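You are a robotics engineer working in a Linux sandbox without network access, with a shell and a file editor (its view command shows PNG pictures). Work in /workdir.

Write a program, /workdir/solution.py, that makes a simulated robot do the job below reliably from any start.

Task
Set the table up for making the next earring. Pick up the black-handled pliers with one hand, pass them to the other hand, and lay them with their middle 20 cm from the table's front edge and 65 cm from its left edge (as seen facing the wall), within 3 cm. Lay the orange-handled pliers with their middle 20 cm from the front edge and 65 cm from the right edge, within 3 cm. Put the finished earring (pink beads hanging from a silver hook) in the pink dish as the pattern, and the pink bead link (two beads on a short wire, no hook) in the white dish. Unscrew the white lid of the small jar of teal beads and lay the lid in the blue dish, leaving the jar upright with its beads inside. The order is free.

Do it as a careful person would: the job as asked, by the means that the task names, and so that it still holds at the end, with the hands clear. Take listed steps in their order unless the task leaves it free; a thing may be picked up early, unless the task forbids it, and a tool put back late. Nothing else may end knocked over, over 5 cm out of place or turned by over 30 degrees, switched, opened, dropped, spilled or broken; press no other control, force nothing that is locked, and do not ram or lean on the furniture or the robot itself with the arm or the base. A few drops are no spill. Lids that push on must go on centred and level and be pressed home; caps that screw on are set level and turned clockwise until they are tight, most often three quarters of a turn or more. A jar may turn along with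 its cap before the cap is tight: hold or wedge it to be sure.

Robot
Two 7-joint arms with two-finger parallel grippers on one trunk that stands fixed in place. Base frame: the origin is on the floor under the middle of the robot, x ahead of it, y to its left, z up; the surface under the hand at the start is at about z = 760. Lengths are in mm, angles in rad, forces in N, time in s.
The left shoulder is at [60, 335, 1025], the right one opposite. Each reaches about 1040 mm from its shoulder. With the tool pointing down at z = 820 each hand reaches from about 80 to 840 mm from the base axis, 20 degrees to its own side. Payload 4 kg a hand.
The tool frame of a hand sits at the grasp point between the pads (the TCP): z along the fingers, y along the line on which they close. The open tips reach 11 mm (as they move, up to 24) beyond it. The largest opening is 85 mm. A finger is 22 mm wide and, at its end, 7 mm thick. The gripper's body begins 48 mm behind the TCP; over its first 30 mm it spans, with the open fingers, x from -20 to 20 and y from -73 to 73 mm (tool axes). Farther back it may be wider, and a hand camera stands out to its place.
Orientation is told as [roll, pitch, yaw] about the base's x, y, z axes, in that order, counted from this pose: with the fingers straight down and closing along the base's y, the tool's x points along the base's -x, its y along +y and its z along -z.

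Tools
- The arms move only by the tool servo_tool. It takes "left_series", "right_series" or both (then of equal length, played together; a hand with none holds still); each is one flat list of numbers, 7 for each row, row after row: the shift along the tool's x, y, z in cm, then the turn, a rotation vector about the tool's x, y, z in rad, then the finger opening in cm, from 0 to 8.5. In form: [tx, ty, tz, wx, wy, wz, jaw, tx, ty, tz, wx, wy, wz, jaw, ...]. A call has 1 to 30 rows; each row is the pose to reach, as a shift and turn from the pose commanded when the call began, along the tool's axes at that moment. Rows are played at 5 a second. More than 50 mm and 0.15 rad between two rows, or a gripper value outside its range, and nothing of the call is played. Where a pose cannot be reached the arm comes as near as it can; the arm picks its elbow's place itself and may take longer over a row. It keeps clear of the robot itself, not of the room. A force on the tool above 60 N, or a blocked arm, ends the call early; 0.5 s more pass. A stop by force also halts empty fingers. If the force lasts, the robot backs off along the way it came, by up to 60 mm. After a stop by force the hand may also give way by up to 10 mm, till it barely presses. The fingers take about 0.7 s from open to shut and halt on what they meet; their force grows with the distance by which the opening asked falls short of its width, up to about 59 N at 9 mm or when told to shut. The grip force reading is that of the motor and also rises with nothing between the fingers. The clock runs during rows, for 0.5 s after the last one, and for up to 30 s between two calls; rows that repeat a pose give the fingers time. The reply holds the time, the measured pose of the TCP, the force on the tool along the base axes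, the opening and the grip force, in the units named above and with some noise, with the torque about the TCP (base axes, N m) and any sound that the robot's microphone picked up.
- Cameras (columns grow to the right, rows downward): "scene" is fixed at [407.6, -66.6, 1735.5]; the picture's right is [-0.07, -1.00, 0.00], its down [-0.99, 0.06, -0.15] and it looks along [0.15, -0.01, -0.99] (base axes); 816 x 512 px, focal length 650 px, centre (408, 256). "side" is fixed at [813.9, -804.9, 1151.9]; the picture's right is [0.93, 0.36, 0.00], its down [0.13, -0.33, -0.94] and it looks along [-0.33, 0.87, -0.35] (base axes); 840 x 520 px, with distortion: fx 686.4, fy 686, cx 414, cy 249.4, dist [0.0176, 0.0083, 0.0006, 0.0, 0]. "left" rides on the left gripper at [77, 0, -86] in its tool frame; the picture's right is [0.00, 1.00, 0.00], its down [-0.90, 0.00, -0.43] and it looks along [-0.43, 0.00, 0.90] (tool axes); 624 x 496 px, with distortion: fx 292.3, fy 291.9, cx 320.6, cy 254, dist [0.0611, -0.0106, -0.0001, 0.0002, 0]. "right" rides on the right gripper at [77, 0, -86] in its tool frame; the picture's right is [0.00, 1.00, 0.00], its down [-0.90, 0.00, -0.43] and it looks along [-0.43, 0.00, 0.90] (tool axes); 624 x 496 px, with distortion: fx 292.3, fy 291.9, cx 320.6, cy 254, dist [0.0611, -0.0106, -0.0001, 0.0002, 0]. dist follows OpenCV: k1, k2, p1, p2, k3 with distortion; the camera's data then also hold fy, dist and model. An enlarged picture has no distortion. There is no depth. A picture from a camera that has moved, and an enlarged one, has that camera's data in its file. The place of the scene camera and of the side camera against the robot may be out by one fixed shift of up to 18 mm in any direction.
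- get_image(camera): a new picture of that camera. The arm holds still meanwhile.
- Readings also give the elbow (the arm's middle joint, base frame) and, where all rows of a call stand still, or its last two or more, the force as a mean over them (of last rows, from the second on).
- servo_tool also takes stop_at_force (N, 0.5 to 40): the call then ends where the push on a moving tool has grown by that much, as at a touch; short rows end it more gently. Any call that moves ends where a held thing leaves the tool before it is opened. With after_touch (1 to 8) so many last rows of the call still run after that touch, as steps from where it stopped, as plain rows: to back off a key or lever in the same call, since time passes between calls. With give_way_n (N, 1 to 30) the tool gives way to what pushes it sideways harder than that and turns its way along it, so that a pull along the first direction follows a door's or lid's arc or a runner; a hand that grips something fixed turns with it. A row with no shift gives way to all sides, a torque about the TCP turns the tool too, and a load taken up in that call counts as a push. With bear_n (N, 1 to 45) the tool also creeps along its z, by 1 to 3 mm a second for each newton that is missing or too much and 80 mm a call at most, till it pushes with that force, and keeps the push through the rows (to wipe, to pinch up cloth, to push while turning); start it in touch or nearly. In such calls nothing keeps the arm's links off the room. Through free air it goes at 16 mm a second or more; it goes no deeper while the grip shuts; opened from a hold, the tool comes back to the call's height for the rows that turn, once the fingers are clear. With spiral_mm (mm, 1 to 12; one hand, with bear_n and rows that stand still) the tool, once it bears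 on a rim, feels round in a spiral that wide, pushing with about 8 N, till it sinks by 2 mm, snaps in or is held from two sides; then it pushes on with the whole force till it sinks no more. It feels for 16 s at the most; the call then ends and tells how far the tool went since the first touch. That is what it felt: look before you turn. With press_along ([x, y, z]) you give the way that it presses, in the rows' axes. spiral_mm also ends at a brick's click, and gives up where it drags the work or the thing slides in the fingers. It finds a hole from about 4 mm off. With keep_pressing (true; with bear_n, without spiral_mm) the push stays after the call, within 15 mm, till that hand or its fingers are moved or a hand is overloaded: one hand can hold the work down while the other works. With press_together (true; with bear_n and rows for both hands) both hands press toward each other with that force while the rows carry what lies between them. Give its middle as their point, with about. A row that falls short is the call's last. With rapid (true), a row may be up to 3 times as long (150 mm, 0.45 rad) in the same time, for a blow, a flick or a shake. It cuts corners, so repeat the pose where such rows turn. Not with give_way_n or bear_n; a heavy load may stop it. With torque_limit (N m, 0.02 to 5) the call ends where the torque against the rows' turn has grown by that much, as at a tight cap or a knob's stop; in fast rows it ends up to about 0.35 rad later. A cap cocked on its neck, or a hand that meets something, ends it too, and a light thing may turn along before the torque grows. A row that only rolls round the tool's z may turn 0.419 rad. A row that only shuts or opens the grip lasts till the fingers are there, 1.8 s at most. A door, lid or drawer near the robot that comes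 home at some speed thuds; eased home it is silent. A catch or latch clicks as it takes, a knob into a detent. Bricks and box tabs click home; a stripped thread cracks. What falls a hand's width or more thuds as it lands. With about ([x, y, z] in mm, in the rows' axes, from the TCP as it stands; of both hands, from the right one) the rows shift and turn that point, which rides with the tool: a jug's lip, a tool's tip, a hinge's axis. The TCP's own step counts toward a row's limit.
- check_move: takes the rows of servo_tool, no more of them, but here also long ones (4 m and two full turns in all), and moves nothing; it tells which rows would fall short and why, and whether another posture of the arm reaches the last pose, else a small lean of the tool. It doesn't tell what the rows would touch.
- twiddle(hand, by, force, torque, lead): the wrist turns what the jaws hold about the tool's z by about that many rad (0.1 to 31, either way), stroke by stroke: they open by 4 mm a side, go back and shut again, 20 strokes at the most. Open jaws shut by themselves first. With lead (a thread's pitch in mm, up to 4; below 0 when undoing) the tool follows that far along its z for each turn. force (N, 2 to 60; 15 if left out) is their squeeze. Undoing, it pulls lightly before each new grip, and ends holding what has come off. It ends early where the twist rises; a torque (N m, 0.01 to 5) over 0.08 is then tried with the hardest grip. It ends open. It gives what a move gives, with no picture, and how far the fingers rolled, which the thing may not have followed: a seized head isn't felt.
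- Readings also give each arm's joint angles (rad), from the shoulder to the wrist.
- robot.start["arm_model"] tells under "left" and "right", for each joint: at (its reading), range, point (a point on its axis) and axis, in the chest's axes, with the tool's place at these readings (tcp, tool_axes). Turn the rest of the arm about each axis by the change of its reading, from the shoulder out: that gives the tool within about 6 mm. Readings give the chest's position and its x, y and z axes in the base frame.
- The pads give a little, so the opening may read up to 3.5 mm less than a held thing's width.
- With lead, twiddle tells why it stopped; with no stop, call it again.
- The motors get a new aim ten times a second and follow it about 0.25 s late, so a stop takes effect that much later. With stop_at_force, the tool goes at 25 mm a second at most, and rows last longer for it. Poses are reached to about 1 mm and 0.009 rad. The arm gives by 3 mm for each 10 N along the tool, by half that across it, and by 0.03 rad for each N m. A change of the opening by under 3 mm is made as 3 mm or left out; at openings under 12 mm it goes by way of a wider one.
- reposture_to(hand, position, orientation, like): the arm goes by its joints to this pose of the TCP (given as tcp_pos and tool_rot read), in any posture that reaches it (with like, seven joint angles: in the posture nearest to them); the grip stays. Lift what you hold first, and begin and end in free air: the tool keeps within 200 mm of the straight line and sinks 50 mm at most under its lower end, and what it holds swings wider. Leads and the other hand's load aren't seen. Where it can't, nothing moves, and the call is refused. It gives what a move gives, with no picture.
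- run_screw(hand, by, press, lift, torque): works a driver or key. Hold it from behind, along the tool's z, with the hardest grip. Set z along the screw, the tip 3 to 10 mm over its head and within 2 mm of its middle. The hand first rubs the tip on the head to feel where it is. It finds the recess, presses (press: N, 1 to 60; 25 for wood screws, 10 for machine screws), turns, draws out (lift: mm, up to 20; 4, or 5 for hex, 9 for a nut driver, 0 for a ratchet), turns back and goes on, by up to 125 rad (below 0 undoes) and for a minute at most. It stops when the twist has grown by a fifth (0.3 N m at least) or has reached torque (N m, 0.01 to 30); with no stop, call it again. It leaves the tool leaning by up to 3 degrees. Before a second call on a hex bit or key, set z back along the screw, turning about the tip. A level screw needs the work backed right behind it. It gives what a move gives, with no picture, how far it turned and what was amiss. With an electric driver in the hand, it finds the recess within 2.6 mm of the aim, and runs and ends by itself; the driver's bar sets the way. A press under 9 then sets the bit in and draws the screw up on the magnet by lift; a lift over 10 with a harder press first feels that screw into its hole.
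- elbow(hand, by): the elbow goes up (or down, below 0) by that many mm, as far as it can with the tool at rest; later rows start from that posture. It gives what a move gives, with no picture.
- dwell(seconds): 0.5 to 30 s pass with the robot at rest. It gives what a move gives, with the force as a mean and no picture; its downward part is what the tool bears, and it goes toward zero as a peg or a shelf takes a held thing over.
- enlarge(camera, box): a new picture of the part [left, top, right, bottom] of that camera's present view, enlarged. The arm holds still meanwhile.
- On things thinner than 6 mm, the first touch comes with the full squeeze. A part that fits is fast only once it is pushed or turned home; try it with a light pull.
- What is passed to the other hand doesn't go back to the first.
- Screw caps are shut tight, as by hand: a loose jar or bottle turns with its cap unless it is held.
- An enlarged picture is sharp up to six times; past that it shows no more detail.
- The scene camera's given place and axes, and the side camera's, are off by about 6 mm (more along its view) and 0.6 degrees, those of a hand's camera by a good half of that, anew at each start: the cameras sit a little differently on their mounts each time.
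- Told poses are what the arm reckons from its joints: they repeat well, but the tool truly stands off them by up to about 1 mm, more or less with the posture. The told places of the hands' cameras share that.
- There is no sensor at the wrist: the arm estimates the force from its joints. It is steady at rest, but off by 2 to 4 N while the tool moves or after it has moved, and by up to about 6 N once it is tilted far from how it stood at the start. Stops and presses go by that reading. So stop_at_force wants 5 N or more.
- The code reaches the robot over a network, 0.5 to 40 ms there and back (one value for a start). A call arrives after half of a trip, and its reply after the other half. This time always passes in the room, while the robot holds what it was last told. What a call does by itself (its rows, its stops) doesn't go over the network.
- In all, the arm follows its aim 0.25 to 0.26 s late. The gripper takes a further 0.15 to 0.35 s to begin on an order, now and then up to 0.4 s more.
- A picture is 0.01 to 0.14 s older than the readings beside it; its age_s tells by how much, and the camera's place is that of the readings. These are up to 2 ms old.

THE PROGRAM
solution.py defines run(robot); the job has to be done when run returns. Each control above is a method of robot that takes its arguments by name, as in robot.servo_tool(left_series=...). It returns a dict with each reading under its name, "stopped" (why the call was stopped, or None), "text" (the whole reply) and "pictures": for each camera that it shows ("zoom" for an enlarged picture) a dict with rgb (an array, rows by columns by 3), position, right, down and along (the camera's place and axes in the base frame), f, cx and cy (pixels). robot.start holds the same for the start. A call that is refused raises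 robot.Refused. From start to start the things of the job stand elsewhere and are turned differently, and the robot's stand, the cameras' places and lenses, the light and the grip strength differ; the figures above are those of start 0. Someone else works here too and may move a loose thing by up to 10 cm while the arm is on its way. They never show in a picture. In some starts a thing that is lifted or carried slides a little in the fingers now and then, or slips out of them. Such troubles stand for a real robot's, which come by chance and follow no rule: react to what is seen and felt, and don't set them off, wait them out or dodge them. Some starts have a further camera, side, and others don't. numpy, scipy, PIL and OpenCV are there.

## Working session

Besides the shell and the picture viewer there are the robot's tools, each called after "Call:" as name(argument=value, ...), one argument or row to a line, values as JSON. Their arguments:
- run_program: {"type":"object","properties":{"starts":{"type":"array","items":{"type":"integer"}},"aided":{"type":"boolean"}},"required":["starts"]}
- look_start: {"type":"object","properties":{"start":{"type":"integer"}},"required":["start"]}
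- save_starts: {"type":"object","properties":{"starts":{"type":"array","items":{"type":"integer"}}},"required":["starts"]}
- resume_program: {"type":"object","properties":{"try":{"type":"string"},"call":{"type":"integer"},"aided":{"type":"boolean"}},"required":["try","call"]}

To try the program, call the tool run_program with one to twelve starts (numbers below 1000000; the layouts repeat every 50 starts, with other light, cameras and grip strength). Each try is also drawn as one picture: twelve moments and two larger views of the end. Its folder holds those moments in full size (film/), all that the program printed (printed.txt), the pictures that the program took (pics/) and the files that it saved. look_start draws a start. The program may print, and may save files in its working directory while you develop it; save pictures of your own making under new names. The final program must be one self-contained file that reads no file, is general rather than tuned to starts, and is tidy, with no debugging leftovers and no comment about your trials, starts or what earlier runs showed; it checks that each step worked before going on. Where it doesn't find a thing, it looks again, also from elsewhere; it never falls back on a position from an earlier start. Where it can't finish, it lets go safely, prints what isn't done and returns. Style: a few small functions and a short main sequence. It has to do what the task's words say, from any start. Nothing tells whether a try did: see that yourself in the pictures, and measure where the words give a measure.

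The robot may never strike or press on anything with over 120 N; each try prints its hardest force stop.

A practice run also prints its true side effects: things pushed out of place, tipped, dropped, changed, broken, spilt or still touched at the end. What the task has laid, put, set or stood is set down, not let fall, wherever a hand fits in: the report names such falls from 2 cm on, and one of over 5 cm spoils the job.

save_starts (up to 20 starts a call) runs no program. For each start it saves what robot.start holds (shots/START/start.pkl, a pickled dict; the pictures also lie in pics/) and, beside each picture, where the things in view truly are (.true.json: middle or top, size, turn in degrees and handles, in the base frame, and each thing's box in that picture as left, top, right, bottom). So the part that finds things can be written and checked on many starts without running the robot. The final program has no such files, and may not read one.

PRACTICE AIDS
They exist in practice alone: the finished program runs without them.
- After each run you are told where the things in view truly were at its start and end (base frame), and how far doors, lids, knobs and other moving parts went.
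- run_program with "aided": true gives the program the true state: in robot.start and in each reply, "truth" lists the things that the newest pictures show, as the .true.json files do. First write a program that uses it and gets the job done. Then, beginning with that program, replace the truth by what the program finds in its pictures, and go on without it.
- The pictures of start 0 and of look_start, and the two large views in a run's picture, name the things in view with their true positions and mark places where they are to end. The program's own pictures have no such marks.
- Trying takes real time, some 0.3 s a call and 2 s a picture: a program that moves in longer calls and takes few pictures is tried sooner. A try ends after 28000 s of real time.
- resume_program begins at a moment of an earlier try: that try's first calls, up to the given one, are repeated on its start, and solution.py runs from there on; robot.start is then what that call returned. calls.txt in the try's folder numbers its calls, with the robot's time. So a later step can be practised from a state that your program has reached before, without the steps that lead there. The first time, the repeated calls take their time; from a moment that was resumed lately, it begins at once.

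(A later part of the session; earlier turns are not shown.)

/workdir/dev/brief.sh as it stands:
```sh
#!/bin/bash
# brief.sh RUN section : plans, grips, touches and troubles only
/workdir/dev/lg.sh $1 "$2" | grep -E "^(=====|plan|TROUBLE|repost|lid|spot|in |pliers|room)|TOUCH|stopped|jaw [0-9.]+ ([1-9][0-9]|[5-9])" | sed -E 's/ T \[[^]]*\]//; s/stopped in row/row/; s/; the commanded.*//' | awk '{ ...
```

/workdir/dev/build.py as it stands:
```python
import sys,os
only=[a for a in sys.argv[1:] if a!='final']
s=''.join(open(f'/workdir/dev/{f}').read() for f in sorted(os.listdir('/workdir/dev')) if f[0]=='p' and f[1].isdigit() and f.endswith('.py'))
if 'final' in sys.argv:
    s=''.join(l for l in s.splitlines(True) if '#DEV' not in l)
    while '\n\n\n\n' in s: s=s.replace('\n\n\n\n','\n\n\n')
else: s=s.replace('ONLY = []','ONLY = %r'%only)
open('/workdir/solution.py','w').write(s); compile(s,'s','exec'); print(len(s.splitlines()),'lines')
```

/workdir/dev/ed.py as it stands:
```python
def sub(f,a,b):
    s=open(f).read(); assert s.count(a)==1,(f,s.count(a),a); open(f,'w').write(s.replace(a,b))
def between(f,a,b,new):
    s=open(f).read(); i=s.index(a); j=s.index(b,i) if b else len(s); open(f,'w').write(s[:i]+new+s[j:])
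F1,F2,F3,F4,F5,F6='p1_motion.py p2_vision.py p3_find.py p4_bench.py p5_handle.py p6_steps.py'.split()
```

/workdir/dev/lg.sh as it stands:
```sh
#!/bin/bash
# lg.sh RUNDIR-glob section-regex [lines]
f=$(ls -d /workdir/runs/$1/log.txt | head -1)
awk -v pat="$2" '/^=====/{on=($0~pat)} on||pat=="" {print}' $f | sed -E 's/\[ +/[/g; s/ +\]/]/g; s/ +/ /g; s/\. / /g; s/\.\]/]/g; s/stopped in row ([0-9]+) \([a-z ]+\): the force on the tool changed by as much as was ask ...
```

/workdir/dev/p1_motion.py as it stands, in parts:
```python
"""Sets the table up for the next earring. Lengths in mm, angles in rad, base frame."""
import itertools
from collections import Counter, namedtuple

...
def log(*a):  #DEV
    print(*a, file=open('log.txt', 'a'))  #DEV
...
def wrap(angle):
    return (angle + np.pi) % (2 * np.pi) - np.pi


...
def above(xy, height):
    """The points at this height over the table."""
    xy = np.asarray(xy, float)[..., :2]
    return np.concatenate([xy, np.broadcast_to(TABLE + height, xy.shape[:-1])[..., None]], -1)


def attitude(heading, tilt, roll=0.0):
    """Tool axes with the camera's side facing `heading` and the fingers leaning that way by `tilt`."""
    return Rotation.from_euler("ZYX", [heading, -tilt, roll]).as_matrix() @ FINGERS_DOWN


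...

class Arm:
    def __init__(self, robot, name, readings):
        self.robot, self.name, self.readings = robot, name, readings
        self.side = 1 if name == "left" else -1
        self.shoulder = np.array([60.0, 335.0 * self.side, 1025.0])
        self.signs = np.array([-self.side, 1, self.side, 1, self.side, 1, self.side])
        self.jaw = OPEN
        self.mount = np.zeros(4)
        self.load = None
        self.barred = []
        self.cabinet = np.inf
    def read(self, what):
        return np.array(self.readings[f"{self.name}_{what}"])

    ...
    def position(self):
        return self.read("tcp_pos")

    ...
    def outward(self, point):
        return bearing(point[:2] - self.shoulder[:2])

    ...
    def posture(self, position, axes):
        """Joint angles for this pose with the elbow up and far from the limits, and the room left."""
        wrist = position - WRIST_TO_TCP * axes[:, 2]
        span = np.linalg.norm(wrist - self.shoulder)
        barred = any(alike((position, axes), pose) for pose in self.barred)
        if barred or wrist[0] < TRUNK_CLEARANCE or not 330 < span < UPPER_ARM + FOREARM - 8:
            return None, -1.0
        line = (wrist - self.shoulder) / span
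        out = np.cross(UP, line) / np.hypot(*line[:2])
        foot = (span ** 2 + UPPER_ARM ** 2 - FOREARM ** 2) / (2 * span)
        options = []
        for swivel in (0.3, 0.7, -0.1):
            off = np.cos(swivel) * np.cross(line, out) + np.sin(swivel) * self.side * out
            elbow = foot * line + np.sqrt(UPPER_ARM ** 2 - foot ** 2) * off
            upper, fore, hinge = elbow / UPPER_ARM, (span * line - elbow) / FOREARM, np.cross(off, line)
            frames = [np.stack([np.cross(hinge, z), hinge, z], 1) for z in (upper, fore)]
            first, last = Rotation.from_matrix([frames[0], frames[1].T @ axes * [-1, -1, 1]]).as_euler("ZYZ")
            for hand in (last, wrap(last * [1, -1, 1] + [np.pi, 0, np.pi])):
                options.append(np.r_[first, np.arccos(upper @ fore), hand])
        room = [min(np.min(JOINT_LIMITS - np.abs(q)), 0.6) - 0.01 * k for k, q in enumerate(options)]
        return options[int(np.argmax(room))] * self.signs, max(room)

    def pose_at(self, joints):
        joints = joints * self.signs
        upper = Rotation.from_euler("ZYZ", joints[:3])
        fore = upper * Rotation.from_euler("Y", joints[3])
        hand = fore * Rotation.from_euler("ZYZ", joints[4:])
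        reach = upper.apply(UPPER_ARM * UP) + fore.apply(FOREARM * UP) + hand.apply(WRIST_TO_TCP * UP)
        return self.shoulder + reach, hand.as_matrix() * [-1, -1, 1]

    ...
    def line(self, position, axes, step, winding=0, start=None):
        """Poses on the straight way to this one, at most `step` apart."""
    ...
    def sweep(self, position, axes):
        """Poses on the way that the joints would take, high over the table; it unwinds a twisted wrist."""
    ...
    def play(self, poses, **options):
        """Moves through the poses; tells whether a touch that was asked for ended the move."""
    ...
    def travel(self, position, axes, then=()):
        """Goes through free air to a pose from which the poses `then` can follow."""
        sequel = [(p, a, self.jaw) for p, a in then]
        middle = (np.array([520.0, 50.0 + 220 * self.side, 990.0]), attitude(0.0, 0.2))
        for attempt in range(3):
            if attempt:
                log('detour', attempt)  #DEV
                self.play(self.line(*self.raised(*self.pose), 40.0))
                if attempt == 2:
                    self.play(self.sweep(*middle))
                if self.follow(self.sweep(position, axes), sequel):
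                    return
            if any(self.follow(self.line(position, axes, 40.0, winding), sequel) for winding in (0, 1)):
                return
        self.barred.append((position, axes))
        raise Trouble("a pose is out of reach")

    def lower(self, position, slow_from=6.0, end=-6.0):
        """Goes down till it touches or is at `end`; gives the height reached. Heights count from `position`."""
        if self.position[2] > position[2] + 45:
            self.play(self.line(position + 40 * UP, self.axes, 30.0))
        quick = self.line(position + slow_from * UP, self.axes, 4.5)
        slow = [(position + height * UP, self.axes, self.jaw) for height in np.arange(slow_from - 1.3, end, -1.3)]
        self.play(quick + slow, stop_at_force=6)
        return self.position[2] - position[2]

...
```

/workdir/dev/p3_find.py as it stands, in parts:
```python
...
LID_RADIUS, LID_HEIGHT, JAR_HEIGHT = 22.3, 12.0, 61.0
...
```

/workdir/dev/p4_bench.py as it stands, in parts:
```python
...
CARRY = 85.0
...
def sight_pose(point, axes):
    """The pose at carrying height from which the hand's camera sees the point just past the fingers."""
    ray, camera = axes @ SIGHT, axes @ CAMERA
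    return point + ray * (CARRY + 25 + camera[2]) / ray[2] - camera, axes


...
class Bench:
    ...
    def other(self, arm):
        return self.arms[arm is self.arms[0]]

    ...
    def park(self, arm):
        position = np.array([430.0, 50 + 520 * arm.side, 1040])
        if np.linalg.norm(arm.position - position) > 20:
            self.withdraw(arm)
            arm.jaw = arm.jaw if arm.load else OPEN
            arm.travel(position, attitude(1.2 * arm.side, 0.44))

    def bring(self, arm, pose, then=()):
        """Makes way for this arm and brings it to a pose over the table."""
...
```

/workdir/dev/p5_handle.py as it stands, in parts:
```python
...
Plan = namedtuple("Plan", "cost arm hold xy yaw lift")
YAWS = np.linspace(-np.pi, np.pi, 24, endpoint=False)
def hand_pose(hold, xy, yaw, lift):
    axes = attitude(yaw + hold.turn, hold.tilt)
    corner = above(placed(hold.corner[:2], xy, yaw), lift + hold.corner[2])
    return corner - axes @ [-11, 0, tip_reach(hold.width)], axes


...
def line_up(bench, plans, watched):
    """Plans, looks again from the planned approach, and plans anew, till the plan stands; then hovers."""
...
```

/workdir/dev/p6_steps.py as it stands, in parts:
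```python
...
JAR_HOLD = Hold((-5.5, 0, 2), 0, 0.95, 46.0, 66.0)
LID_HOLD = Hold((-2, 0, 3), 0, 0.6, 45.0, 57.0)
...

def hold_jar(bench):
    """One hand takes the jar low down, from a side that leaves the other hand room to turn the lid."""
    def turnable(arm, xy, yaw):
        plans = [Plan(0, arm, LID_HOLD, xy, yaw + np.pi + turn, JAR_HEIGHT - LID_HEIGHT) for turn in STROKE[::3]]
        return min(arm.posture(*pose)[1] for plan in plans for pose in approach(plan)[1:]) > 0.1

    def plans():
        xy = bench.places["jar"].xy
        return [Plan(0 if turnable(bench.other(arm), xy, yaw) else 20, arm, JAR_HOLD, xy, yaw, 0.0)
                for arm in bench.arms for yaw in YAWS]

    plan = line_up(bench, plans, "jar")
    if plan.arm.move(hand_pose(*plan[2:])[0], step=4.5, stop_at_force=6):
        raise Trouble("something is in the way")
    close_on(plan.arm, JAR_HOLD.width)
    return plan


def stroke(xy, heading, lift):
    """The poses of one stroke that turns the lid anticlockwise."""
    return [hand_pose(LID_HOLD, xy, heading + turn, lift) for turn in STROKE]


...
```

```bash
cd /workdir/dev; cat > t23.py <<'E'
import glob,re,sys
import numpy as np
for f in sorted(glob.glob('/workdir/runs/%s/log.txt'%sys.argv[1])):
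    out=[];sec='S';det=0
    for l in open(f):
        if l.startswith('====='): sec=l.split()[3][:3] if 'put' in l else l.split()[1][:3]
        if l.startswith('detour'): out.append('d'+l.split()[1])
        if l.startswith('TROUBLE') and ('reach' in l or 'short' in l): out.append('TR')
        m=re.match(r'\s+([\d.]+) (left|right) \[([^\]]*)\].*jaw [\d.]+ [\d.]+ \[([^\]]*)\]',l)
        if m:
            p=np.array(m[3].split(),float);q=np.array(m[4].split(),float)
            if abs(p[0]-430)<5 and abs(p[2]-1040)<5 and q[1]<0: out.append(m[2][0]+':'+sec)
    print(f.split('/')[-2],' '.join(out)[:230])
E
python t23.py "020*"; python t23.py "019*"; ./brief.sh 020_start809 "earring|link" | head -70
```

```text
020_start1002 r:bea r:pas r:pas l:uns d1
020_start1126 r:pas l:uns d1 d2 l:uns
020_start120 r:pas l:uns d1 l:uns TR l:uns r:uns r:uns d1 r:uns d2 r:uns TR r:uns l:uns r:uns d1 r:uns d2 r:uns TR r:uns l:uns r:uns d1 r:uns d2 r:uns TR r:uns l:uns r:uns d1 r:uns d2 r:uns TR r:uns l:uns r:uns d1 r:uns d2 r:uns TR r:uns l:uns
020_start151 l:uns l:uns l:uns
020_start262 r:pas d1 d2 TR d1 d2 r:uns r:uns r:pas
020_start373 r:pas d1 r:uns r:pas
020_start424 
020_start528 l:uns r:uns l:uns r:pas l:uns
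020_start631 l:uns d1
020_start733 d1 l:uns l:uns l:uns
020_start809 l:uns l:uns l:uns
020_start919 l:pas l:uns r:uns l:uns r:pas l:uns
019_start11 l:uns d1
019_start120 l:uns d1 d2 TR l:uns TR l:uns l:uns d1 l:uns d2 TR l:uns d1 l:uns
019_start170 l:uns d1 l:uns
019_start203 r:pas l:uns r:uns r:uns d1 d2 r:pas
019_start258 l:uns l:uns
019_start32 l:uns l:uns l:uns
019_start34 l:uns d1
019_start36 l:uns d1 l:uns l:uns
019_start57 l:pas l:pas l:uns d1 l:uns l:uns
019_start67 l:uns r:uns l:uns r:pas l:uns
===== put the earring in the pink dish
spot earring [([742.6, 30.6], -86, 0.98)]
spot earring [([742.2, 30.8], -87, 0.98)]
plan 2.56 left [-5 0 0] [0 0.45 5.7 14] [742.2 30.8] -87
spot earring [([743.2, 31.5], -86, 0.97)]
plan 2.51 left [-5 0 0] [0 0.45 5.7 14] [743.2 31.5] -86
 45.7 left [742.5 36.7 786.9] [-0.3 -0.4 5.9] [-86 26 0] F [-0.9 -0.1 -2.2] jaw 13.7 0.2 [0.46 1.12 1.1] TOUCH 17 
 48.0 left [742.6 36.7 787] [0 0 0] [-86 26 0] F [-0.5 0.1 -3.3] jaw 5.5 23.5 [0.46 1.12 1.1] 
plan 0.89 left [-5 0 0] [0 0.75 5.7 14] [795.5 -217.5] -45
 51.5 left [689.7 -112.2 873] [-0.5 0 0] [-45 43 -1] F [0.1 0 -0.1] jaw 1.6 0.1 [0.34 0.17 -0] row 7 (left hand): the held thing l
TROUBLE row 7 (left hand): the held thing left the tool
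spot earring []
spot earring [([830.4, 15.3], -46, 0.76)]
spot earring [([829.8, 14.6], 137, 0.93)]
plan 5.16 left [-1 -0 0] [3.14 0.45 5.7 14] [829.8 14.6] 137
spot earring [([830.2, 15.1], 137, 0.87)]
plan 5.14 left [-1 -0 0] [3.14 0.45 5.7 14] [830.2 15.1] 137
 78.5 left [831.2 14.9 795.8] [0.8 0.1 14.8] [-43 26 0] F [0.1 1.1 0.3] jaw 14.0 0.0 [-0.28 0.92 0.55] TOUCH 13 
TROUBLE the fingers closed on nothing
spot earring [([830.1, 15.1], 138, 0.98)]
plan 6.94 left [-2 -0 0] [3.14 0.85 5.7 14] [830.1 15.1] 138
spot earring [([830.2, 15.1], 138, 0.78)]
plan 6.90 left [-2 -0 0] [3.14 0.85 5.7 14] [830.2 15.1] 138
 101.7 left [824 20.8 792.3] [0.4 -0.3 13.7] [-42 49 0] F [-0.1 -0.8 -2.1] jaw 14.0 0.1 [-0.33 0.09 1.02] TOUCH 13 
TROUBLE the fingers closed on nothing
spot earring [([829.7, 14.8], 138, 0.93)]
plan 7.16 left [-1 -0 0] [3.14 0.45 5.7 14] [829.7 14.8] 138
spot earring [([830.1, 15.3], 137, 0.91)]
plan 7.14 left [-1 -0 0] [3.14 0.45 5.7 14] [830.1 15.3] 137
 124.5 left [832.1 14.6 794.5] [1.7 -0.4 13.5] [-43 26 -0] F [-0.1 0.4 0.1] jaw 14.4 0.2 [-0.71 1.01 0.67] TOUCH 14 
TROUBLE the fingers closed on nothing
spot earring [([829.8, 15.0], 138, 0.89)]
plan 7.64 left [-1.2 1 0] [3.64 0.45 5.7 19] [829.8 15] 138
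spot earring [([829.7, 14.6], 139, 0.87)]
plan 7.64 left [-1.2 1 0] [3.64 0.45 5.7 19] [829.7 14.6] 139
 147.8 left [829.7 13.2 795.4] [0.3 -0 14.6] [-12 26 0] F [0 1.9 1.2] jaw 19.1 0.1 [-0.65 0.91 -0] TOUCH 11 
TROUBLE the fingers closed on nothing
spot earring [([829.7, 14.9], 138, 0.83)]
plan 8.88 left [-1 -0 0] [3.14 0.45 5.7 14] [829.7 14.9] 138
spot earring [([830.1, 15.0], 137, 0.85)]
plan 9.14 left [-1 -0 0] [3.14 0.45 5.7 14] [830.1 15] 137
 171.2 left [830.3 14.1 787.9] [-0.1 -0.7 6.9] [-43 26 -0] F [0.8 -1.2 0.1] jaw 14.0 0.0 [-0.65 0.97 0.66] TOUCH 17 
 173.7 left [830.5 13.9 788.4] [0.2 -0.2 0.5] [-43 26 -0] F [0.3 -2.3 -0.2] jaw 5.5 20.3 [-0.65 0.97 0.66] 
plan 0.86 left [-1 -0 0] [3.14 0.75 5.7 14] [802.5 -224.5] 135
 178.0 left [700.6 -123.4 873] [-0.9 0.1 0] [-45 43 0] F [0.6 -0.4 -4.6] jaw 5.1 19.5 [-0.85 0.27 0.98] 
spot pink dish [([807.2, -207.2], 0, 0.67)]
plan 0.72 left [-1 -0 0] [3.14 0.75 5.7 14] [811.5 -209.7] 150
 180.1 left [796.2 -199.6 873.5] [-8.9 6.4 0.3] [-31 43 -0] F [0.8 -0.1 -1.5] jaw 2.0 0.0 [-0.84 0.67 0.21] row 4 (left hand): the
TROUBLE row 4 (left hand): the held thing left the tool
spot earring [([741.7, -178.5], 26, 0.98)]
plan 2.13 right [-6.2 0 0] [0 0.15 5.7 14] [741.7 -178.5] 26
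spot earring [([741.7, -178.8], 27, 1.0)]
plan 2.15 right [-5.8 0 0] [0 0.25 5.7 14] [741.7 -178.8] 27
 199.3 right [740.7 -179.3 786.4] [0.1 0.1 5.8] [27 14 0] F [-1.7 1.3 0.7] jaw 13.7 0.1 [0.9 0.97 -0.21] TOUCH 17 
 201.6 right [740.8 -179.1 786.6] [-0.1 0.1 0.2] [27 14 0] F [-1.4 1.5 0.3] jaw 5.5 55.4 [0.9 0.97 -0.21] 
plan 0.20 right [-5.8 0 0] [0 0.25 5.7 14] [804 -209.3] -15
 205.0 right [731.8 -189.4 873] [0.4 0.5 0] [-15 14 -0] F [-1.6 0.9 0.6] jaw 5.5 54.9 [0.8 1.13 -0.93] 
spot pink dish [([808.9, -210.6], 0, 0.63)]
plan 0.19 right [-5.8 0 0] [0 0.25 5.7 14] [804.1 -209.3] -15
 206.8 right [802.3 -209.1 873.9] [-0.6 -0.1 -0.3] [-15 14 -0] F [-1.6 1.3 0.9] jaw 5.5 55.0 [0.77 1.29 -0.7] 
===== put the bead link in the white dish
spot link [([794.0, 145.3], -156, 0.02)]
plan 1.20 left [-0.1 -0 0] [3.14 0.25 5.7 14] [794 145.3] -156
spot link [([792.8, 146.5], -156, 0.02)]
plan 1.00 left [-0.1 -0 0] [3.14 0.25 5.7 14] [792.8 146.5] -156
 234.4 left [798 147.5 786.5] [0.8 -1 5.9] [24 14 0] F [0.5 0.8 3] jaw 13.7 0.0 [-0.81 1.23 -0.47] TOUCH 17 
 236.8 left [798.1 147.5 786.4] [-0.1 0.1 -0.1] [24 14 0] F [0.9 0.7 2.1] jaw 5.5 54.9 [-0.81 1.23 -0.47] 
plan 0.62 left [-0.1 -0 0] [3.14 0.35 5.7 14] [536.5 -305] 120
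 241.8 left [496.4 -236.3 872.4] [0.5 -1.6 -0.6] [-60 20 0] F [2.1 -1.5 -0.6] jaw 5.5 54.8 [-0.71 0.92 0.57] 
spot white dish [([546.2, -293.0], 0, 0.66)]
```

```bash
cd /workdir/dev; cat t16.py | head -40; python t16.py 2>&1 | tail -5; cat pv.py
```

```text
import glob,re,numpy as np,sys
rows=[]
for f in sorted(glob.glob('/workdir/runs/01[2-9]_*/log.txt')+glob.glob('/workdir/runs/02*/log.txt')):
    L=[re.sub(r'\s+',' ',l.replace('[',' [ ').replace(']',' ] ')).strip() for l in open(f)]
    sec=''; plan=None; last=None
    for i,l in enumerate(L):
        if l.startswith('====='): sec=l
        if 'earring' not in sec and 'link' not in sec: continue
        if l.startswith('spot earring') or l.startswith('spot link'): last=l.split()[1]
        if l.startswith('plan'): plan=l
        m=re.search(r'jaw ([\d.]+) ([\d.]+)',l)
        if m and plan and float(m[1])<9 and i and 'jaw' in L[i-1] and float(re.search(r'jaw ([\d.]+)',L[i-1])[1])>12:
            v=[float(x) for x in re.findall(r'-?\d+\.?\d*',plan)]
            touch=[re.findall(r'-?\d+\.?\d*',x) for x in L[i-3:i] if 'as much as' in x]
            ok='TROUBLE' not in L[i+1]
            ok2='TROUBLE' not in L[i+2] and 'left the tool' not in L[i+1]
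            turn=v[4]; skew=(turn+np.pi/2)%np.pi-np.pi/2
            rows.append((f.split('/')[3],last,plan.split()[2],v[5],round(skew,2),int(turn>1.5),round(np.hypot(v[1]+3,v[2]),1),float(m[1]),float(m[2]),touch[-1][6] if touch else '-',ok,ok2))
import collections
c=collections.defaultdict(lambda:[0,0])
for r in rows: c[(r[1],r[3])][0]+=1; c[(r[1],r[3])][1]+=not r[-2]
for k in sorted(c): print(k,c[k])
for r in rows:
    if not r[-2] or not r[-1] or len(sys.argv)>1: print(r)
('017_start57', 'earring', 'left', 0.45, 0.75, 0, np.float64(2.1), 2.7, 0.2, '6.', False, True)
('020_start809', 'earring', 'left', 0.45, -0.0, 1, np.float64(2.0), 2.0, 0.1, '14.8', True, False)
('020_start809', 'earring', 'left', 0.85, -0.0, 1, np.float64(1.0), 1.6, 0.2, '13.7', True, False)
('020_start809', 'earring', 'left', 0.45, -0.0, 1, np.float64(2.0), 3.1, 0.0, '13.5', True, False)
('020_start809', 'earring', 'left', 0.45, 0.5, 1, np.float64(2.1), 2.3, 0.0, '14.6', True, False)
import sys,glob,pickle,cv2,numpy as np
sys.path.insert(0,'/workdir/dev')
from util import save,montage,small
def getp(run,k):
    p=pickle.load(open(glob.glob(f'/workdir/runs/{run}/p{int(k):03d}.pkl')[0],'rb'))
    p['rgb']=cv2.imdecode(p['rgb'],1)
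    if 'free' in p: p['free']=cv2.imdecode(p['free'],0)
    return p
if __name__=='__main__':
    ims=[]; run=sys.argv[1]
    for k in sys.argv[3:]:
        if ':' in k: run,k=k.split(':')
        p=getp(run,k); im=p['rgb'].copy()
        if 'free' in p: im[cv2.morphologyEx(p['free'],cv2.MORPH_GRADIENT,np.ones((2,2)))>0]=(255,255,0)
        cv2.putText(im,k,(5,25),0,.8,(255,0,0),2); ims.append(small(im,float(sys.argv[2])))
    save('a',montage(ims,min(len(ims),int(1900/ims[0].shape[1]))))
```

```bash
cd /workdir/dev; python t16.py all | grep "^('0" | sed 's/np.float64//' | awk -F', ' '$9>1 && $9<45' | tail -40; ./lg.sh 020_start809 "earring" | grep -n -E "^pic|spot" | head -30
```

```text
('014_start0', 'earring', 'left', 0.25, 0.5, 0, (3.5), 5.6, 22.3, '6.', True, True)
('014_start0', 'link', 'left', 0.25, -0.0, 1, (3.5), 5.6, 24.6, '5.8', True, True)
('014_start14', 'link', 'left', 0.0, -0.0, 1, (5.0), 5.5, 26.4, '5.2', True, True)
('014_start19', 'earring', 'right', 0.65, 0.25, 1, (1.3), 5.5, 42.5, '-', True, True)
('014_start24', 'link', 'left', 0.25, -0.0, 1, (3.5), 5.6, 25.9, '4.4', True, True)
('014_start7', 'link', 'left', 0.0, -0.0, 1, (5.0), 5.7, 24.8, '5.9', True, True)
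('015_start15', 'earring', 'left', 0.0, 0.25, 1, (4.9), 5.5, 27.7, '5.5', True, True)
('015_start15', 'link', 'left', 0.0, -0.0, 1, (5.0), 5.5, 22.6, '-', True, True)
('015_start18', 'link', 'left', 0.25, -0.0, 1, (3.5), 5.7, 22.4, '5.5', True, True)
('015_start20', 'earring', 'left', 0.15, -0.0, 1, (4.5), 5.5, 21.7, '5.7', True, True)
('015_start20', 'link', 'left', 0.0, -0.0, 1, (5.0), 5.5, 20.8, '5.9', True, True)
('015_start7', 'link', 'left', 0.0, -0.0, 1, (5.0), 5.7, 22.7, '5.7', True, True)
('016_start20', 'link', 'left', 0.0, 0.25, 1, (4.9), 5.5, 21.8, '5.7', True, True)
('016_start25', 'earring', 'right', 0.0, 0.25, 0, (17.0), 5.9, 20.6, '5.6', True, True)
('016_start29', 'earring', 'left', 0.45, 0.25, 0, (2.0), 5.6, 25.4, '5.8', True, True)
('016_start29', 'link', 'left', 0.0, -0.0, 1, (5.0), 5.6, 21.1, '5.6', True, True)
('017_start11', 'link', 'left', 0.15, -0.0, 1, (4.5), 5.7, 21.1, '5.9', True, True)
('017_start170', 'earring', 'left', 0.0, 0.75, 0, (17.0), 3.2, 22.0, '5.4', False, True)
('017_start170', 'earring', 'left', 0.0, -0.0, 1, (5.0), 5.6, 23.8, '5.8', True, True)
('017_start170', 'link', 'left', 0.0, 0.0, 0, (5.0), 5.9, 23.8, '5.6', True, True)
('017_start170', 'link', 'left', 0.0, 0.0, 0, (5.0), 5.6, 26.9, '5.5', True, True)
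('017_start170', 'link', 'left', 0.0, 0.0, 0, (5.0), 5.6, 23.8, '5.6', True, True)
('017_start170', 'link', 'left', 0.0, 0.0, 0, (5.0), 5.9, 24.3, '5.9', True, True)
('017_start35', 'earring', 'left', 0.0, 0.25, 1, (4.9), 5.7, 27.2, '7.1', True, True)
('017_start35', 'link', 'left', 0.25, -0.0, 1, (3.5), 5.7, 25.2, '6.9', True, True)
('017_start57', 'earring', 'left', 0.65, 0.5, 0, (1.3), 3.2, 22.1, '5.8', False, True)
('019_start11', 'earring', 'left', 0.35, 0.0, 0, (2.5), 5.7, 21.4, '6.', True, True)
('019_start170', 'link', 'left', 0.0, -0.0, 1, (9.0), 5.6, 26.7, '5.9', True, True)
('019_start34', 'earring', 'right', 0.0, 0.25, 0, (18.8), 5.8, 19.0, '5.8', True, True)
('020_start1126', 'earring', 'right', 0.55, -0.0, 1, (1.5), 5.6, 23.3, '5.6', True, True)
('020_start1126', 'link', 'left', 0.25, -0.0, 1, (2.9), 5.6, 25.1, '5.6', True, True)
('020_start528', 'earring', 'right', 0.35, 0.0, 0, (2.5), 5.6, 18.2, '6.', True, True)
('020_start733', 'earring', 'left', 0.0, 0.0, 0, (18.8), 5.7, 20.5, '5.8', True, True)
('020_start733', 'link', 'left', 0.15, -0.0, 1, (3.2), 5.7, 21.7, '5.5', True, True)
('020_start809', 'earring', 'left', 0.45, 0.0, 0, (2.0), 5.5, 23.5, '5.9', True, True)
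('020_start809', 'earring', 'left', 0.45, -0.0, 1, (2.0), 5.5, 20.3, '6.9', True, True)
2:pic 10
4:pic 11
6:pic 12
7:pic 13
8:spot earring [([742.6, 30.6], -86, 0.98)]
10:pic 14
12:pic 15
13:spot earring [([742.2, 30.8], -87, 0.98)]
16:pic 16
18:pic 17
19:spot earring [([743.2, 31.5], -86, 0.97)]
32:pic 18
34:spot earring []
36:pic 19
38:pic 20
40:pic 21
41:pic 22
42:spot earring [([830.4, 15.3], -46, 0.76)]
44:pic 23
46:pic 24
47:spot earring [([829.8, 14.6], 137, 0.93)]
50:pic 25
52:pic 26
53:spot earring [([830.2, 15.1], 137, 0.87)]
65:pic 27
67:pic 28
68:spot earring [([830.1, 15.1], 138, 0.98)]
71:pic 29
73:pic 30
74:spot earring [([830.2, 15.1], 138, 0.78)]
```

```bash
cd /workdir/dev; python pv.py 020_start809 0.75 16 23 25 26
```

```text
(no output)
```

View /workdir/view/a.png

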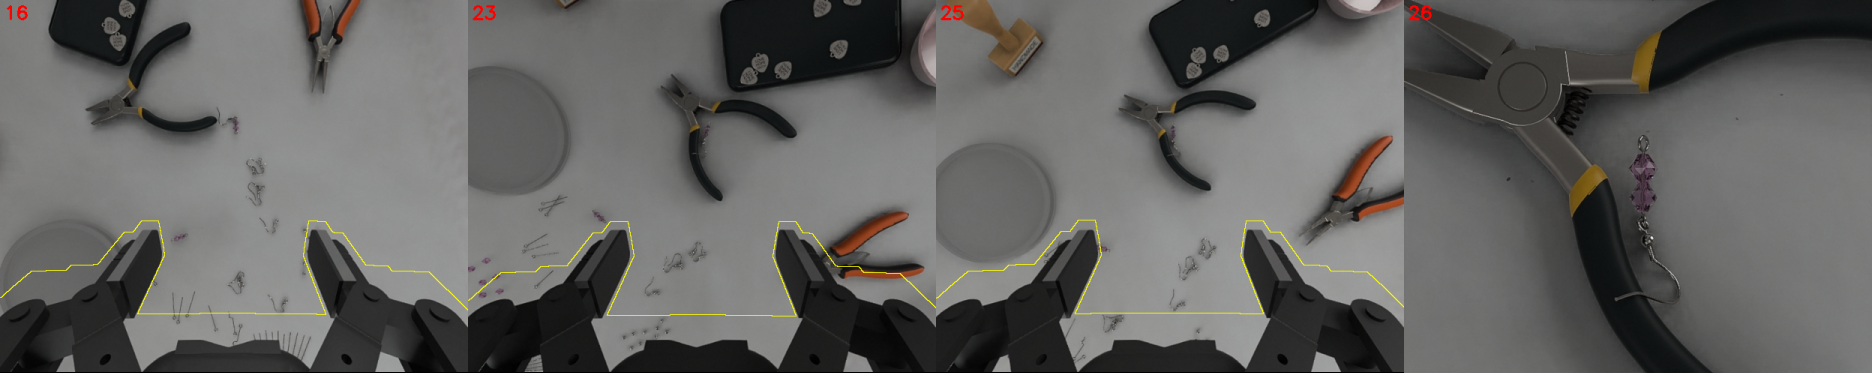

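```bash
cd /workdir/dev; cp -r /workdir/dev /tmp/dev_020 2>/dev/null; cat > e3.py <<'E'
from ed import *
sub(F1, "import itertools\n", "import contextlib\nimport itertools\n")
sub(F1, '''    def lower(self, position, slow_from''', '''    def unwind(self):
        """Where the wrist has come to bend backward, straightens it, turns it over and returns to the pose."""
        joints, pose = self.read("joint angles"), self.pose
        bends = np.arange(joints[5], -0.3, 0.1)
        if not len(bends):
            return
        self.play([(*self.pose_at(np.r_[joints[:5], bend, joints[6]]), self.jaw) for bend in bends])
        joints = self.read("joint angles")
        with contextlib.suppress(self.robot.Refused):
            self.readings.update(self.robot.reposture_to(
                hand=self.name, position=self.position.tolist(), orientation=self.read("tool_rot").tolist(),
                like=[*joints[:4], *turned_over(joints[4:])]))
        log('unwound', self.readings['clock'], joints, self.read('joint angles'), self.readings['stopped'])  #DEV
        self.play(self.line(*pose, 40.0))

    def lower(self, position, slow_from''')
sub(F1, "for hand in (last, wrap(last * [1, -1, 1] + [np.pi, 0, np.pi])):", "for hand in (last, turned_over(last)):")
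sub(F1, '''

class Arm:''', '''

def turned_over(wrist):
    """The other set of wrist angles that gives the same pose."""
    return wrap(wrist * [1, -1, 1] + [np.pi, 0, np.pi])


class Arm:''')
sub(F1, '''                    self.play(self.sweep(*middle))
''', '''                    self.play(self.sweep(*middle))
                    self.unwind()
''')
sub(F4, '''            arm.travel(position, attitude(1.2 * arm.side, 0.44))
''', '''            arm.travel(position, attitude(1.2 * arm.side, 0.44))
            arm.unwind()
''')
between(F6, "def hold_jar(bench):", "    plan = line_up(bench, plans, \"jar\")", '''def stroke(xy, heading, lift=LID_LIFT):
    """The poses of one stroke that turns the lid anticlockwise."""
    return [hand_pose(LID_HOLD, xy, heading + turn, lift) for turn in np.linspace(-0.5, 0.5, 10)]


def lid_sight(xy, heading):
    return sight_pose(above(xy, LID_LIFT), attitude(heading, LID_HOLD.tilt))


def hold_jar(bench):
    """One hand takes the jar low down, from a side that leaves the other hand room to turn the lid."""
    def turning_cost(arm, xy, heading):
        poses = [lid_sight(xy, heading), *stroke(xy, heading)[::3], *stroke(xy, heading, LID_LIFT + CARRY)[::3]]
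        return awkwardness(arm, xy, heading) + 20 * any(arm.posture(*pose)[1] < 0.1 for pose in poses)

    def plans():
        xy = bench.places["jar"].xy
        return [Plan(turning_cost(bench.other(arm), xy, yaw + np.pi), arm, JAR_HOLD, xy, yaw, 0.0)
                for arm in bench.arms for yaw in YAWS]

''')
E
cat ed.py; sed -n '/^def between/,$p' ed.py | head
```

```text
def sub(f,a,b):
    s=open(f).read(); assert s.count(a)==1,(f,s.count(a),a); open(f,'w').write(s.replace(a,b))
def between(f,a,b,new):
    s=open(f).read(); i=s.index(a); j=s.index(b,i) if b else len(s); open(f,'w').write(s[:i]+new+s[j:])
F1,F2,F3,F4,F5,F6='p1_motion.py p2_vision.py p3_find.py p4_bench.py p5_handle.py p6_steps.py'.split()
def between(f,a,b,new):
    s=open(f).read(); i=s.index(a); j=s.index(b,i) if b else len(s); open(f,'w').write(s[:i]+new+s[j:])
F1,F2,F3,F4,F5,F6='p1_motion.py p2_vision.py p3_find.py p4_bench.py p5_handle.py p6_steps.py'.split()
```

```bash
cd /workdir/dev; python - <<'E'
s=open('e3.py').read()
i=s.index('        joints, pose = self.read("joint angles"), self.pose'); j=s.index('    def lower(self, position, slow_from\'\'\')')
s=s[:i]+'''        joints = self.read("joint angles")
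        poses = [(*self.pose_at(np.r_[joints[:5], bend, joints[6]]), self.jaw)
                 for bend in np.arange(joints[5], -0.3, 0.1)]
        if poses:
            self.play(poses + poses[-1:])
            joints = self.read("joint angles")
            with contextlib.suppress(self.robot.Refused):
                self.readings.update(self.robot.reposture_to(
                    hand=self.name, position=self.position.tolist(), orientation=self.read("tool_rot").tolist(),
                    like=np.r_[joints[:4], turned_over(joints[4:])].tolist()))
            log('unwound', self.readings['clock'], joints, self.read('joint angles'), self.readings['stopped'])  #DEV
            self.play(poses[::-1] + poses[:1])

'''+s[j:]
s+='''
between(F6, "def stroke(xy, heading, lift):", "def held_lid", "")
sub(F6, "STROKE = np.linspace(-0.5, 0.5, 10)\\n", "LID_LIFT = JAR_HEIGHT - LID_HEIGHT\\n")
sub(F6, """    arm, heading, lift = bench.other(held.arm), held.yaw + np.pi, JAR_HEIGHT - LID_HEIGHT
    sight = sight_pose(above(held.xy, lift), attitude(heading, LID_HOLD.tilt))
    arm.travel(*sight, then=stroke(held.xy, heading, lift)[::3])
""", """    arm, heading = bench.other(held.arm), held.yaw + np.pi
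    sight = lid_sight(held.xy, heading)
    arm.travel(*sight, then=stroke(held.xy, heading)[::3])
""")
sub(F6, "stroke(xy, heading, lift)[0]", "stroke(xy, heading)[0]")
sub(F6, "stroke(xy, heading, lift + 0.4 * count)", "stroke(xy, heading, LID_LIFT + 0.4 * count)")
sub(F5, """        heading = plan.yaw + plan.hold.turn
        awkward = 0.08 * wrap(heading - plan.arm.outward(position)) ** 2
""", """        awkward = awkwardness(plan.arm, position, plan.yaw + plan.hold.turn)
""")
sub(F5, "def choose(bench", """def awkwardness(arm, point, heading):
    return 0.08 * wrap(heading - arm.outward(point)) ** 2


def choose(bench""")
'''
open('e3.py','w').write(s)
E
python e3.py && python build.py && python -c "import sys; sys.path.insert(0,'/workdir'); import solution" && grep -n "" /workdir/runs/020_start120/calls.txt | awk -F: '{print $2}' | grep -E " 2(2[4-9]|3[0-5])\." | cut -c1-150; head -3 /workdir/runs/020_start120/calls.txt
```

```text
1426 lines
185 224.0 s servo_tool
186 225.3 s servo_tool
187 225.3 s check_move
188 227.0 s servo_tool
189 227.0 s get_image
190 227.5 s check_move
191 230.6 s servo_tool
192 230.6 s get_image
193 230.9 s check_move
194 234.6 s servo_tool
195 234.7 s check_move
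196 234.7 s check_move
1 0.1 s check_move
2 0.1 s check_move
3 5.0 s servo_tool
```

```bash
cd /workdir/dev; python build.py unscrew
```

```text
1426 lines
```

Call:
run_program(
  starts=[120,528,262,1126],
)

```text
start 120: the program ran to its end; ended at 147 s after 102 calls; force stops 0; side effects: none; picture: runs/021_start120/film.png
truly, at the start (base frame, mm): flat-nose pliers middle [739.0, 36.0, 765.0], turned -90.0 degrees; work table top [650.0, 100.0, 760.0], turned -90.0 degrees; round-nose pliers middle [615.0, 27.0, 766.0], turned -90.0 degrees; bead earring middle [753.0, 129.0, 761.0], turned 129.0 degrees; sorting dish middle [556.0, -224.0, 772.0], turned 9.0 degrees; bead link middle [694.0, 196.0, 763.0], turned 114.0 degrees; sorting dish middle [396.0, -144.0, 772.0], turned -104.0 degrees; teal bead jar middle [480.0, -140.0, 789.0], turned -90.0 degrees; sorting dish middle [518.0, -12.0, 772.0], turned 102.0 degrees; jar lid middle [480.0, -140.0, 815.0], turned -90.0 degrees; brass bangle middle [620.0, -320.0, 762.0], turned -90.0 degrees; steel bangle middle [650.0, -235.0, 762.0], turned -90.0 degrees; sponge middle [580.0, -430.0, 776.0]; ear hook middle [605.0, 176.0, 761.0], turned -29.0 degrees; gift box lid middle [770.0, -260.0, 781.0], turned -90.0 degrees; round-nose pliers handle middle [589.0, 23.0, 766.0], turned to -0.0 degrees (shut 0.0, open 15.0)
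truly, at the end (base frame, mm): flat-nose pliers middle [739.0, 36.0, 765.0], turned -90.0 degrees; work table top [650.0, 100.0, 760.0], turned -90.0 degrees; round-nose pliers middle [615.0, 27.0, 766.0], turned -90.0 degrees; bead earring middle [753.0, 129.0, 761.0], turned 129.0 degrees; sorting dish middle [556.0, -224.0, 772.0], turned 9.0 degrees; bead link middle [694.0, 196.0, 763.0], turned 114.0 degrees; sorting dish middle [396.0, -144.0, 772.0], turned -104.0 degrees; teal bead jar middle [477.0, -138.0, 789.0], turned -89.0 degrees; sorting dish middle [517.0, -11.0, 772.0], turned 101.0 degrees; kitchen scale tare button middle [524.0, 665.0, 779.0], slid to -0.0 (shut 0.0, open 2.0); water jug middle [630.0, -575.0, 832.0], turned -70.0 degrees; sponge middle [580.0, -430.0, 776.0]; kitchen scale middle [610.0, 720.0, 769.0], turned -90.0 degrees; brass bangle middle [620.0, -320.0, 762.0], turned -90.0 degrees; head pin middle [576.0, 313.0, 761.0], turned 169.0 degrees; head pin middle [581.0, 313.0, 761.0], turned 174.0 degrees
truly, parts that move: round-nose pliers handle turns from 0 (shut) to 15 (open) degrees: -0 at the start, -0 to -0 on the way, -0 at the end; kitchen scale tare button slides from 0 (shut) to 2 (open) mm: -0 at the start, -0 to -0 on the way, -0 at the end; cleaner time key slides from 0 (shut) to 2 (open) mm: -0 at the start, -0 to -0 on the way, -0 at the end

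start 528: the program ran to its end; ended at 173 s after 116 calls; force stops 0; side effects: none; picture: runs/021_start528/film.png
truly, at the start (base frame, mm): flat-nose pliers middle [739.0, 36.0, 765.0], turned -90.0 degrees; work table top [650.0, 100.0, 760.0], turned -90.0 degrees; round-nose pliers middle [551.0, 30.0, 766.0], turned -90.0 degrees; bead earring middle [520.0, 287.0, 761.0], turned 109.0 degrees; sorting dish middle [698.0, -376.0, 772.0], turned -94.0 degrees; bead link middle [694.0, 196.0, 763.0], turned 114.0 degrees; sorting dish middle [638.0, -25.0, 772.0], turned -1.0 degrees; teal bead jar middle [480.0, -140.0, 789.0], turned -90.0 degrees; sorting dish middle [291.0, 140.0, 772.0], turned 157.0 degrees; jar lid middle [480.0, -140.0, 815.0], turned -90.0 degrees; bead drop middle [531.0, 278.0, 763.0], turned to -101.7 degrees (shut -125.0, open 125.0); ear hook middle [593.0, 255.0, 761.0], turned -35.0 degrees; head pin middle [568.0, 314.0, 761.0], turned 160.0 degrees; head pin middle [572.0, 314.0, 761.0], turned 164.0 degrees; head pin middle [576.0, 313.0, 761.0], turned 169.0 degrees; brass bangle middle [620.0, -320.0, 762.0], turned -90.0 degrees
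truly, at the end (base frame, mm): flat-nose pliers middle [739.0, 36.0, 765.0], turned -90.0 degrees; work table top [650.0, 100.0, 760.0], turned -90.0 degrees; round-nose pliers middle [551.0, 30.0, 766.0], turned -90.0 degrees; bead earring middle [520.0, 287.0, 761.0], turned 109.0 degrees; sorting dish middle [698.0, -376.0, 772.0], turned -94.0 degrees; bead link middle [694.0, 196.0, 763.0], turned 114.0 degrees; sorting dish middle [638.0, -25.0, 772.0], turned -1.0 degrees; teal bead jar middle [482.0, -139.0, 789.0], turned -81.0 degrees; sorting dish middle [292.0, 140.0, 772.0], turned 157.0 degrees; kitchen scale tare button middle [524.0, 665.0, 779.0], slid to -0.0 (shut 0.0, open 2.0); water jug middle [630.0, -575.0, 832.0], turned -70.0 degrees; sponge middle [580.0, -430.0, 776.0]; kitchen scale middle [610.0, 720.0, 769.0], turned -90.0 degrees; brass bangle middle [620.0, -320.0, 762.0], turned -90.0 degrees; head pin middle [568.0, 314.0, 761.0], turned 160.0 degrees; head pin middle [572.0, 314.0, 761.0], turned 164.0 degrees
truly, parts that move: bead drop turns from -125 (shut) to 125 (open) degrees: -101.7 at the start, -101.7 to -101.7 on the way, -101.7 at the end; kitchen scale tare button slides from 0 (shut) to 2 (open) mm: -0 at the start, -0 to -0 on the way, -0 at the end; round-nose pliers handle turns from 0 (shut) to 15 (open) degrees: -0 at the start, -0 to -0 on the way, -0 at the end

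start 262: the program ran to its end; ended at 163 s after 104 calls; force stops 0; side effects: none; picture: runs/021_start262/film.png
truly, at the start (base frame, mm): flat-nose pliers middle [789.0, -14.0, 765.0], turned -90.0 degrees; work table top [700.0, 50.0, 760.0], turned -90.0 degrees; round-nose pliers middle [644.0, -42.0, 766.0], turned -90.0 degrees; sorting dish middle [760.0, -210.0, 772.0], turned -90.0 degrees; bead link middle [744.0, 146.0, 763.0], turned 114.0 degrees; sorting dish middle [473.0, -290.0, 772.0], turned 64.0 degrees; teal bead jar middle [530.0, -190.0, 789.0], turned -90.0 degrees; sorting dish middle [387.0, 133.0, 772.0], turned -70.0 degrees; jar lid middle [530.0, -190.0, 815.0], turned -90.0 degrees; brass bangle middle [670.0, -370.0, 762.0], turned -90.0 degrees; sponge middle [630.0, -480.0, 776.0]; steel bangle middle [700.0, -285.0, 762.0], turned -90.0 degrees; bead drop middle [594.0, 55.0, 763.0], turned to -101.7 degrees (shut -125.0, open 125.0); water jug middle [680.0, -625.0, 832.0], turned -70.0 degrees; gift box lid middle [820.0, -310.0, 781.0], turned -90.0 degrees; ear hook middle [671.0, 70.0, 761.0], turned 9.0 degrees
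truly, at the end (base frame, mm): flat-nose pliers middle [789.0, -14.0, 765.0], turned -90.0 degrees; work table top [700.0, 50.0, 760.0], turned -90.0 degrees; round-nose pliers middle [644.0, -42.0, 766.0], turned -90.0 degrees; bead earring middle [580.0, 51.0, 761.0], turned 169.0 degrees; sorting dish middle [760.0, -210.0, 772.0], turned -90.0 degrees; bead link middle [744.0, 146.0, 763.0], turned 114.0 degrees; sorting dish middle [473.0, -290.0, 772.0], turned 64.0 degrees; teal bead jar middle [530.0, -191.0, 789.0], turned -82.0 degrees; sorting dish middle [387.0, 133.0, 772.0], turned -70.0 degrees; kitchen scale tare button middle [574.0, 615.0, 779.0], slid to -0.0 (shut 0.0, open 2.0); sponge middle [630.0, -480.0, 776.0]; water jug middle [680.0, -625.0, 832.0], turned -70.0 degrees; kitchen scale middle [660.0, 670.0, 769.0], turned -90.0 degrees; brass bangle middle [670.0, -370.0, 762.0], turned -90.0 degrees; steel bangle middle [700.0, -285.0, 762.0], turned -90.0 degrees
truly, parts that move: bead drop turns from -125 (shut) to 125 (open) degrees: -101.7 at the start, -101.7 to -101.7 on the way, -101.7 at the end; kitchen scale tare button slides from 0 (shut) to 2 (open) mm: -0 at the start, -0 to -0 on the way, -0 at the end; round-nose pliers handle turns from 0 (shut) to 15 (open) degrees: -0 at the start, -0 to -0 on the way, -0 at the end; cleaner time key slides from 0 (shut) to 2 (open) mm: -0 at the start, -0 to -0 on the way, -0 at the end; cleaner start key slides from 0 (shut) to 2 (open) mm: -0 at the start, -0 to -0 on the way, -0 at the end; flat-nose pliers handle turns from 0 (shut) to 24 (open) degrees: -0 at the start, -0 to -0 on the way, -0 at the end

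start 1126: the program ran to its end; ended at 149 s after 102 calls; force stops 0; side effects: none; picture: runs/021_start1126/film.png
truly, at the start (base frame, mm): flat-nose pliers middle [839.0, 36.0, 765.0], turned -90.0 degrees; work table top [750.0, 100.0, 760.0], turned -90.0 degrees; round-nose pliers middle [719.0, 23.0, 766.0], turned -90.0 degrees; sorting dish middle [810.0, -160.0, 772.0], turned -90.0 degrees; bead link middle [794.0, 196.0, 763.0], turned 114.0 degrees; sorting dish middle [700.0, -109.0, 772.0], turned 85.0 degrees; teal bead jar middle [580.0, -140.0, 789.0], turned -90.0 degrees; sorting dish middle [579.0, 0.0, 772.0], turned -141.0 degrees; jar lid middle [580.0, -140.0, 815.0], turned -90.0 degrees; brass bangle middle [720.0, -320.0, 762.0], turned -90.0 degrees; sponge middle [680.0, -430.0, 776.0]; steel bangle middle [750.0, -235.0, 762.0], turned -90.0 degrees; water jug middle [730.0, -575.0, 832.0], turned -70.0 degrees; round-nose pliers handle middle [693.0, 19.0, 766.0], turned to -0.0 degrees (shut 0.0, open 15.0); gift box lid middle [870.0, -260.0, 781.0], turned -90.0 degrees; bead drop middle [803.0, -79.0, 763.0], turned to -101.7 degrees (shut -125.0, open 125.0)
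truly, at the end (base frame, mm): flat-nose pliers middle [839.0, 36.0, 765.0], turned -90.0 degrees; work table top [750.0, 100.0, 760.0], turned -90.0 degrees; round-nose pliers middle [719.0, 23.0, 766.0], turned -90.0 degrees; sorting dish middle [810.0, -160.0, 772.0], turned -90.0 degrees; bead link middle [794.0, 196.0, 763.0], turned 114.0 degrees; sorting dish middle [700.0, -109.0, 772.0], turned 85.0 degrees; teal bead jar middle [579.0, -138.0, 789.0], turned -89.0 degrees; sorting dish middle [578.0, -1.0, 772.0], turned -140.0 degrees; sponge middle [680.0, -430.0, 776.0]; water jug middle [730.0, -575.0, 832.0], turned -70.0 degrees; brass bangle middle [720.0, -320.0, 762.0], turned -90.0 degrees; head pin middle [668.0, 314.0, 761.0], turned 160.0 degrees; head pin middle [672.0, 314.0, 761.0], turned 164.0 degrees
truly, parts that move: round-nose pliers handle turns from 0 (shut) to 15 (open) degrees: -0 at the start, -0 to -0 on the way, -0 at the end; bead drop turns from -125 (shut) to 125 (open) degrees: -101.7 at the start, -101.7 to -101.7 on the way, -101.7 at the end; kitchen scale tare button slides from 0 (shut) to 2 (open) mm: -0 at the start, -0 to -0 on the way, -0 at the end; cleaner start key slides from 0 (shut) to 2 (open) mm: -0 at the start, -0 to -0 on the way, -0 at the end; cleaner time key slides from 0 (shut) to 2 (open) mm: -0 at the start, -0 to -0 on the way, -0 at the end
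```

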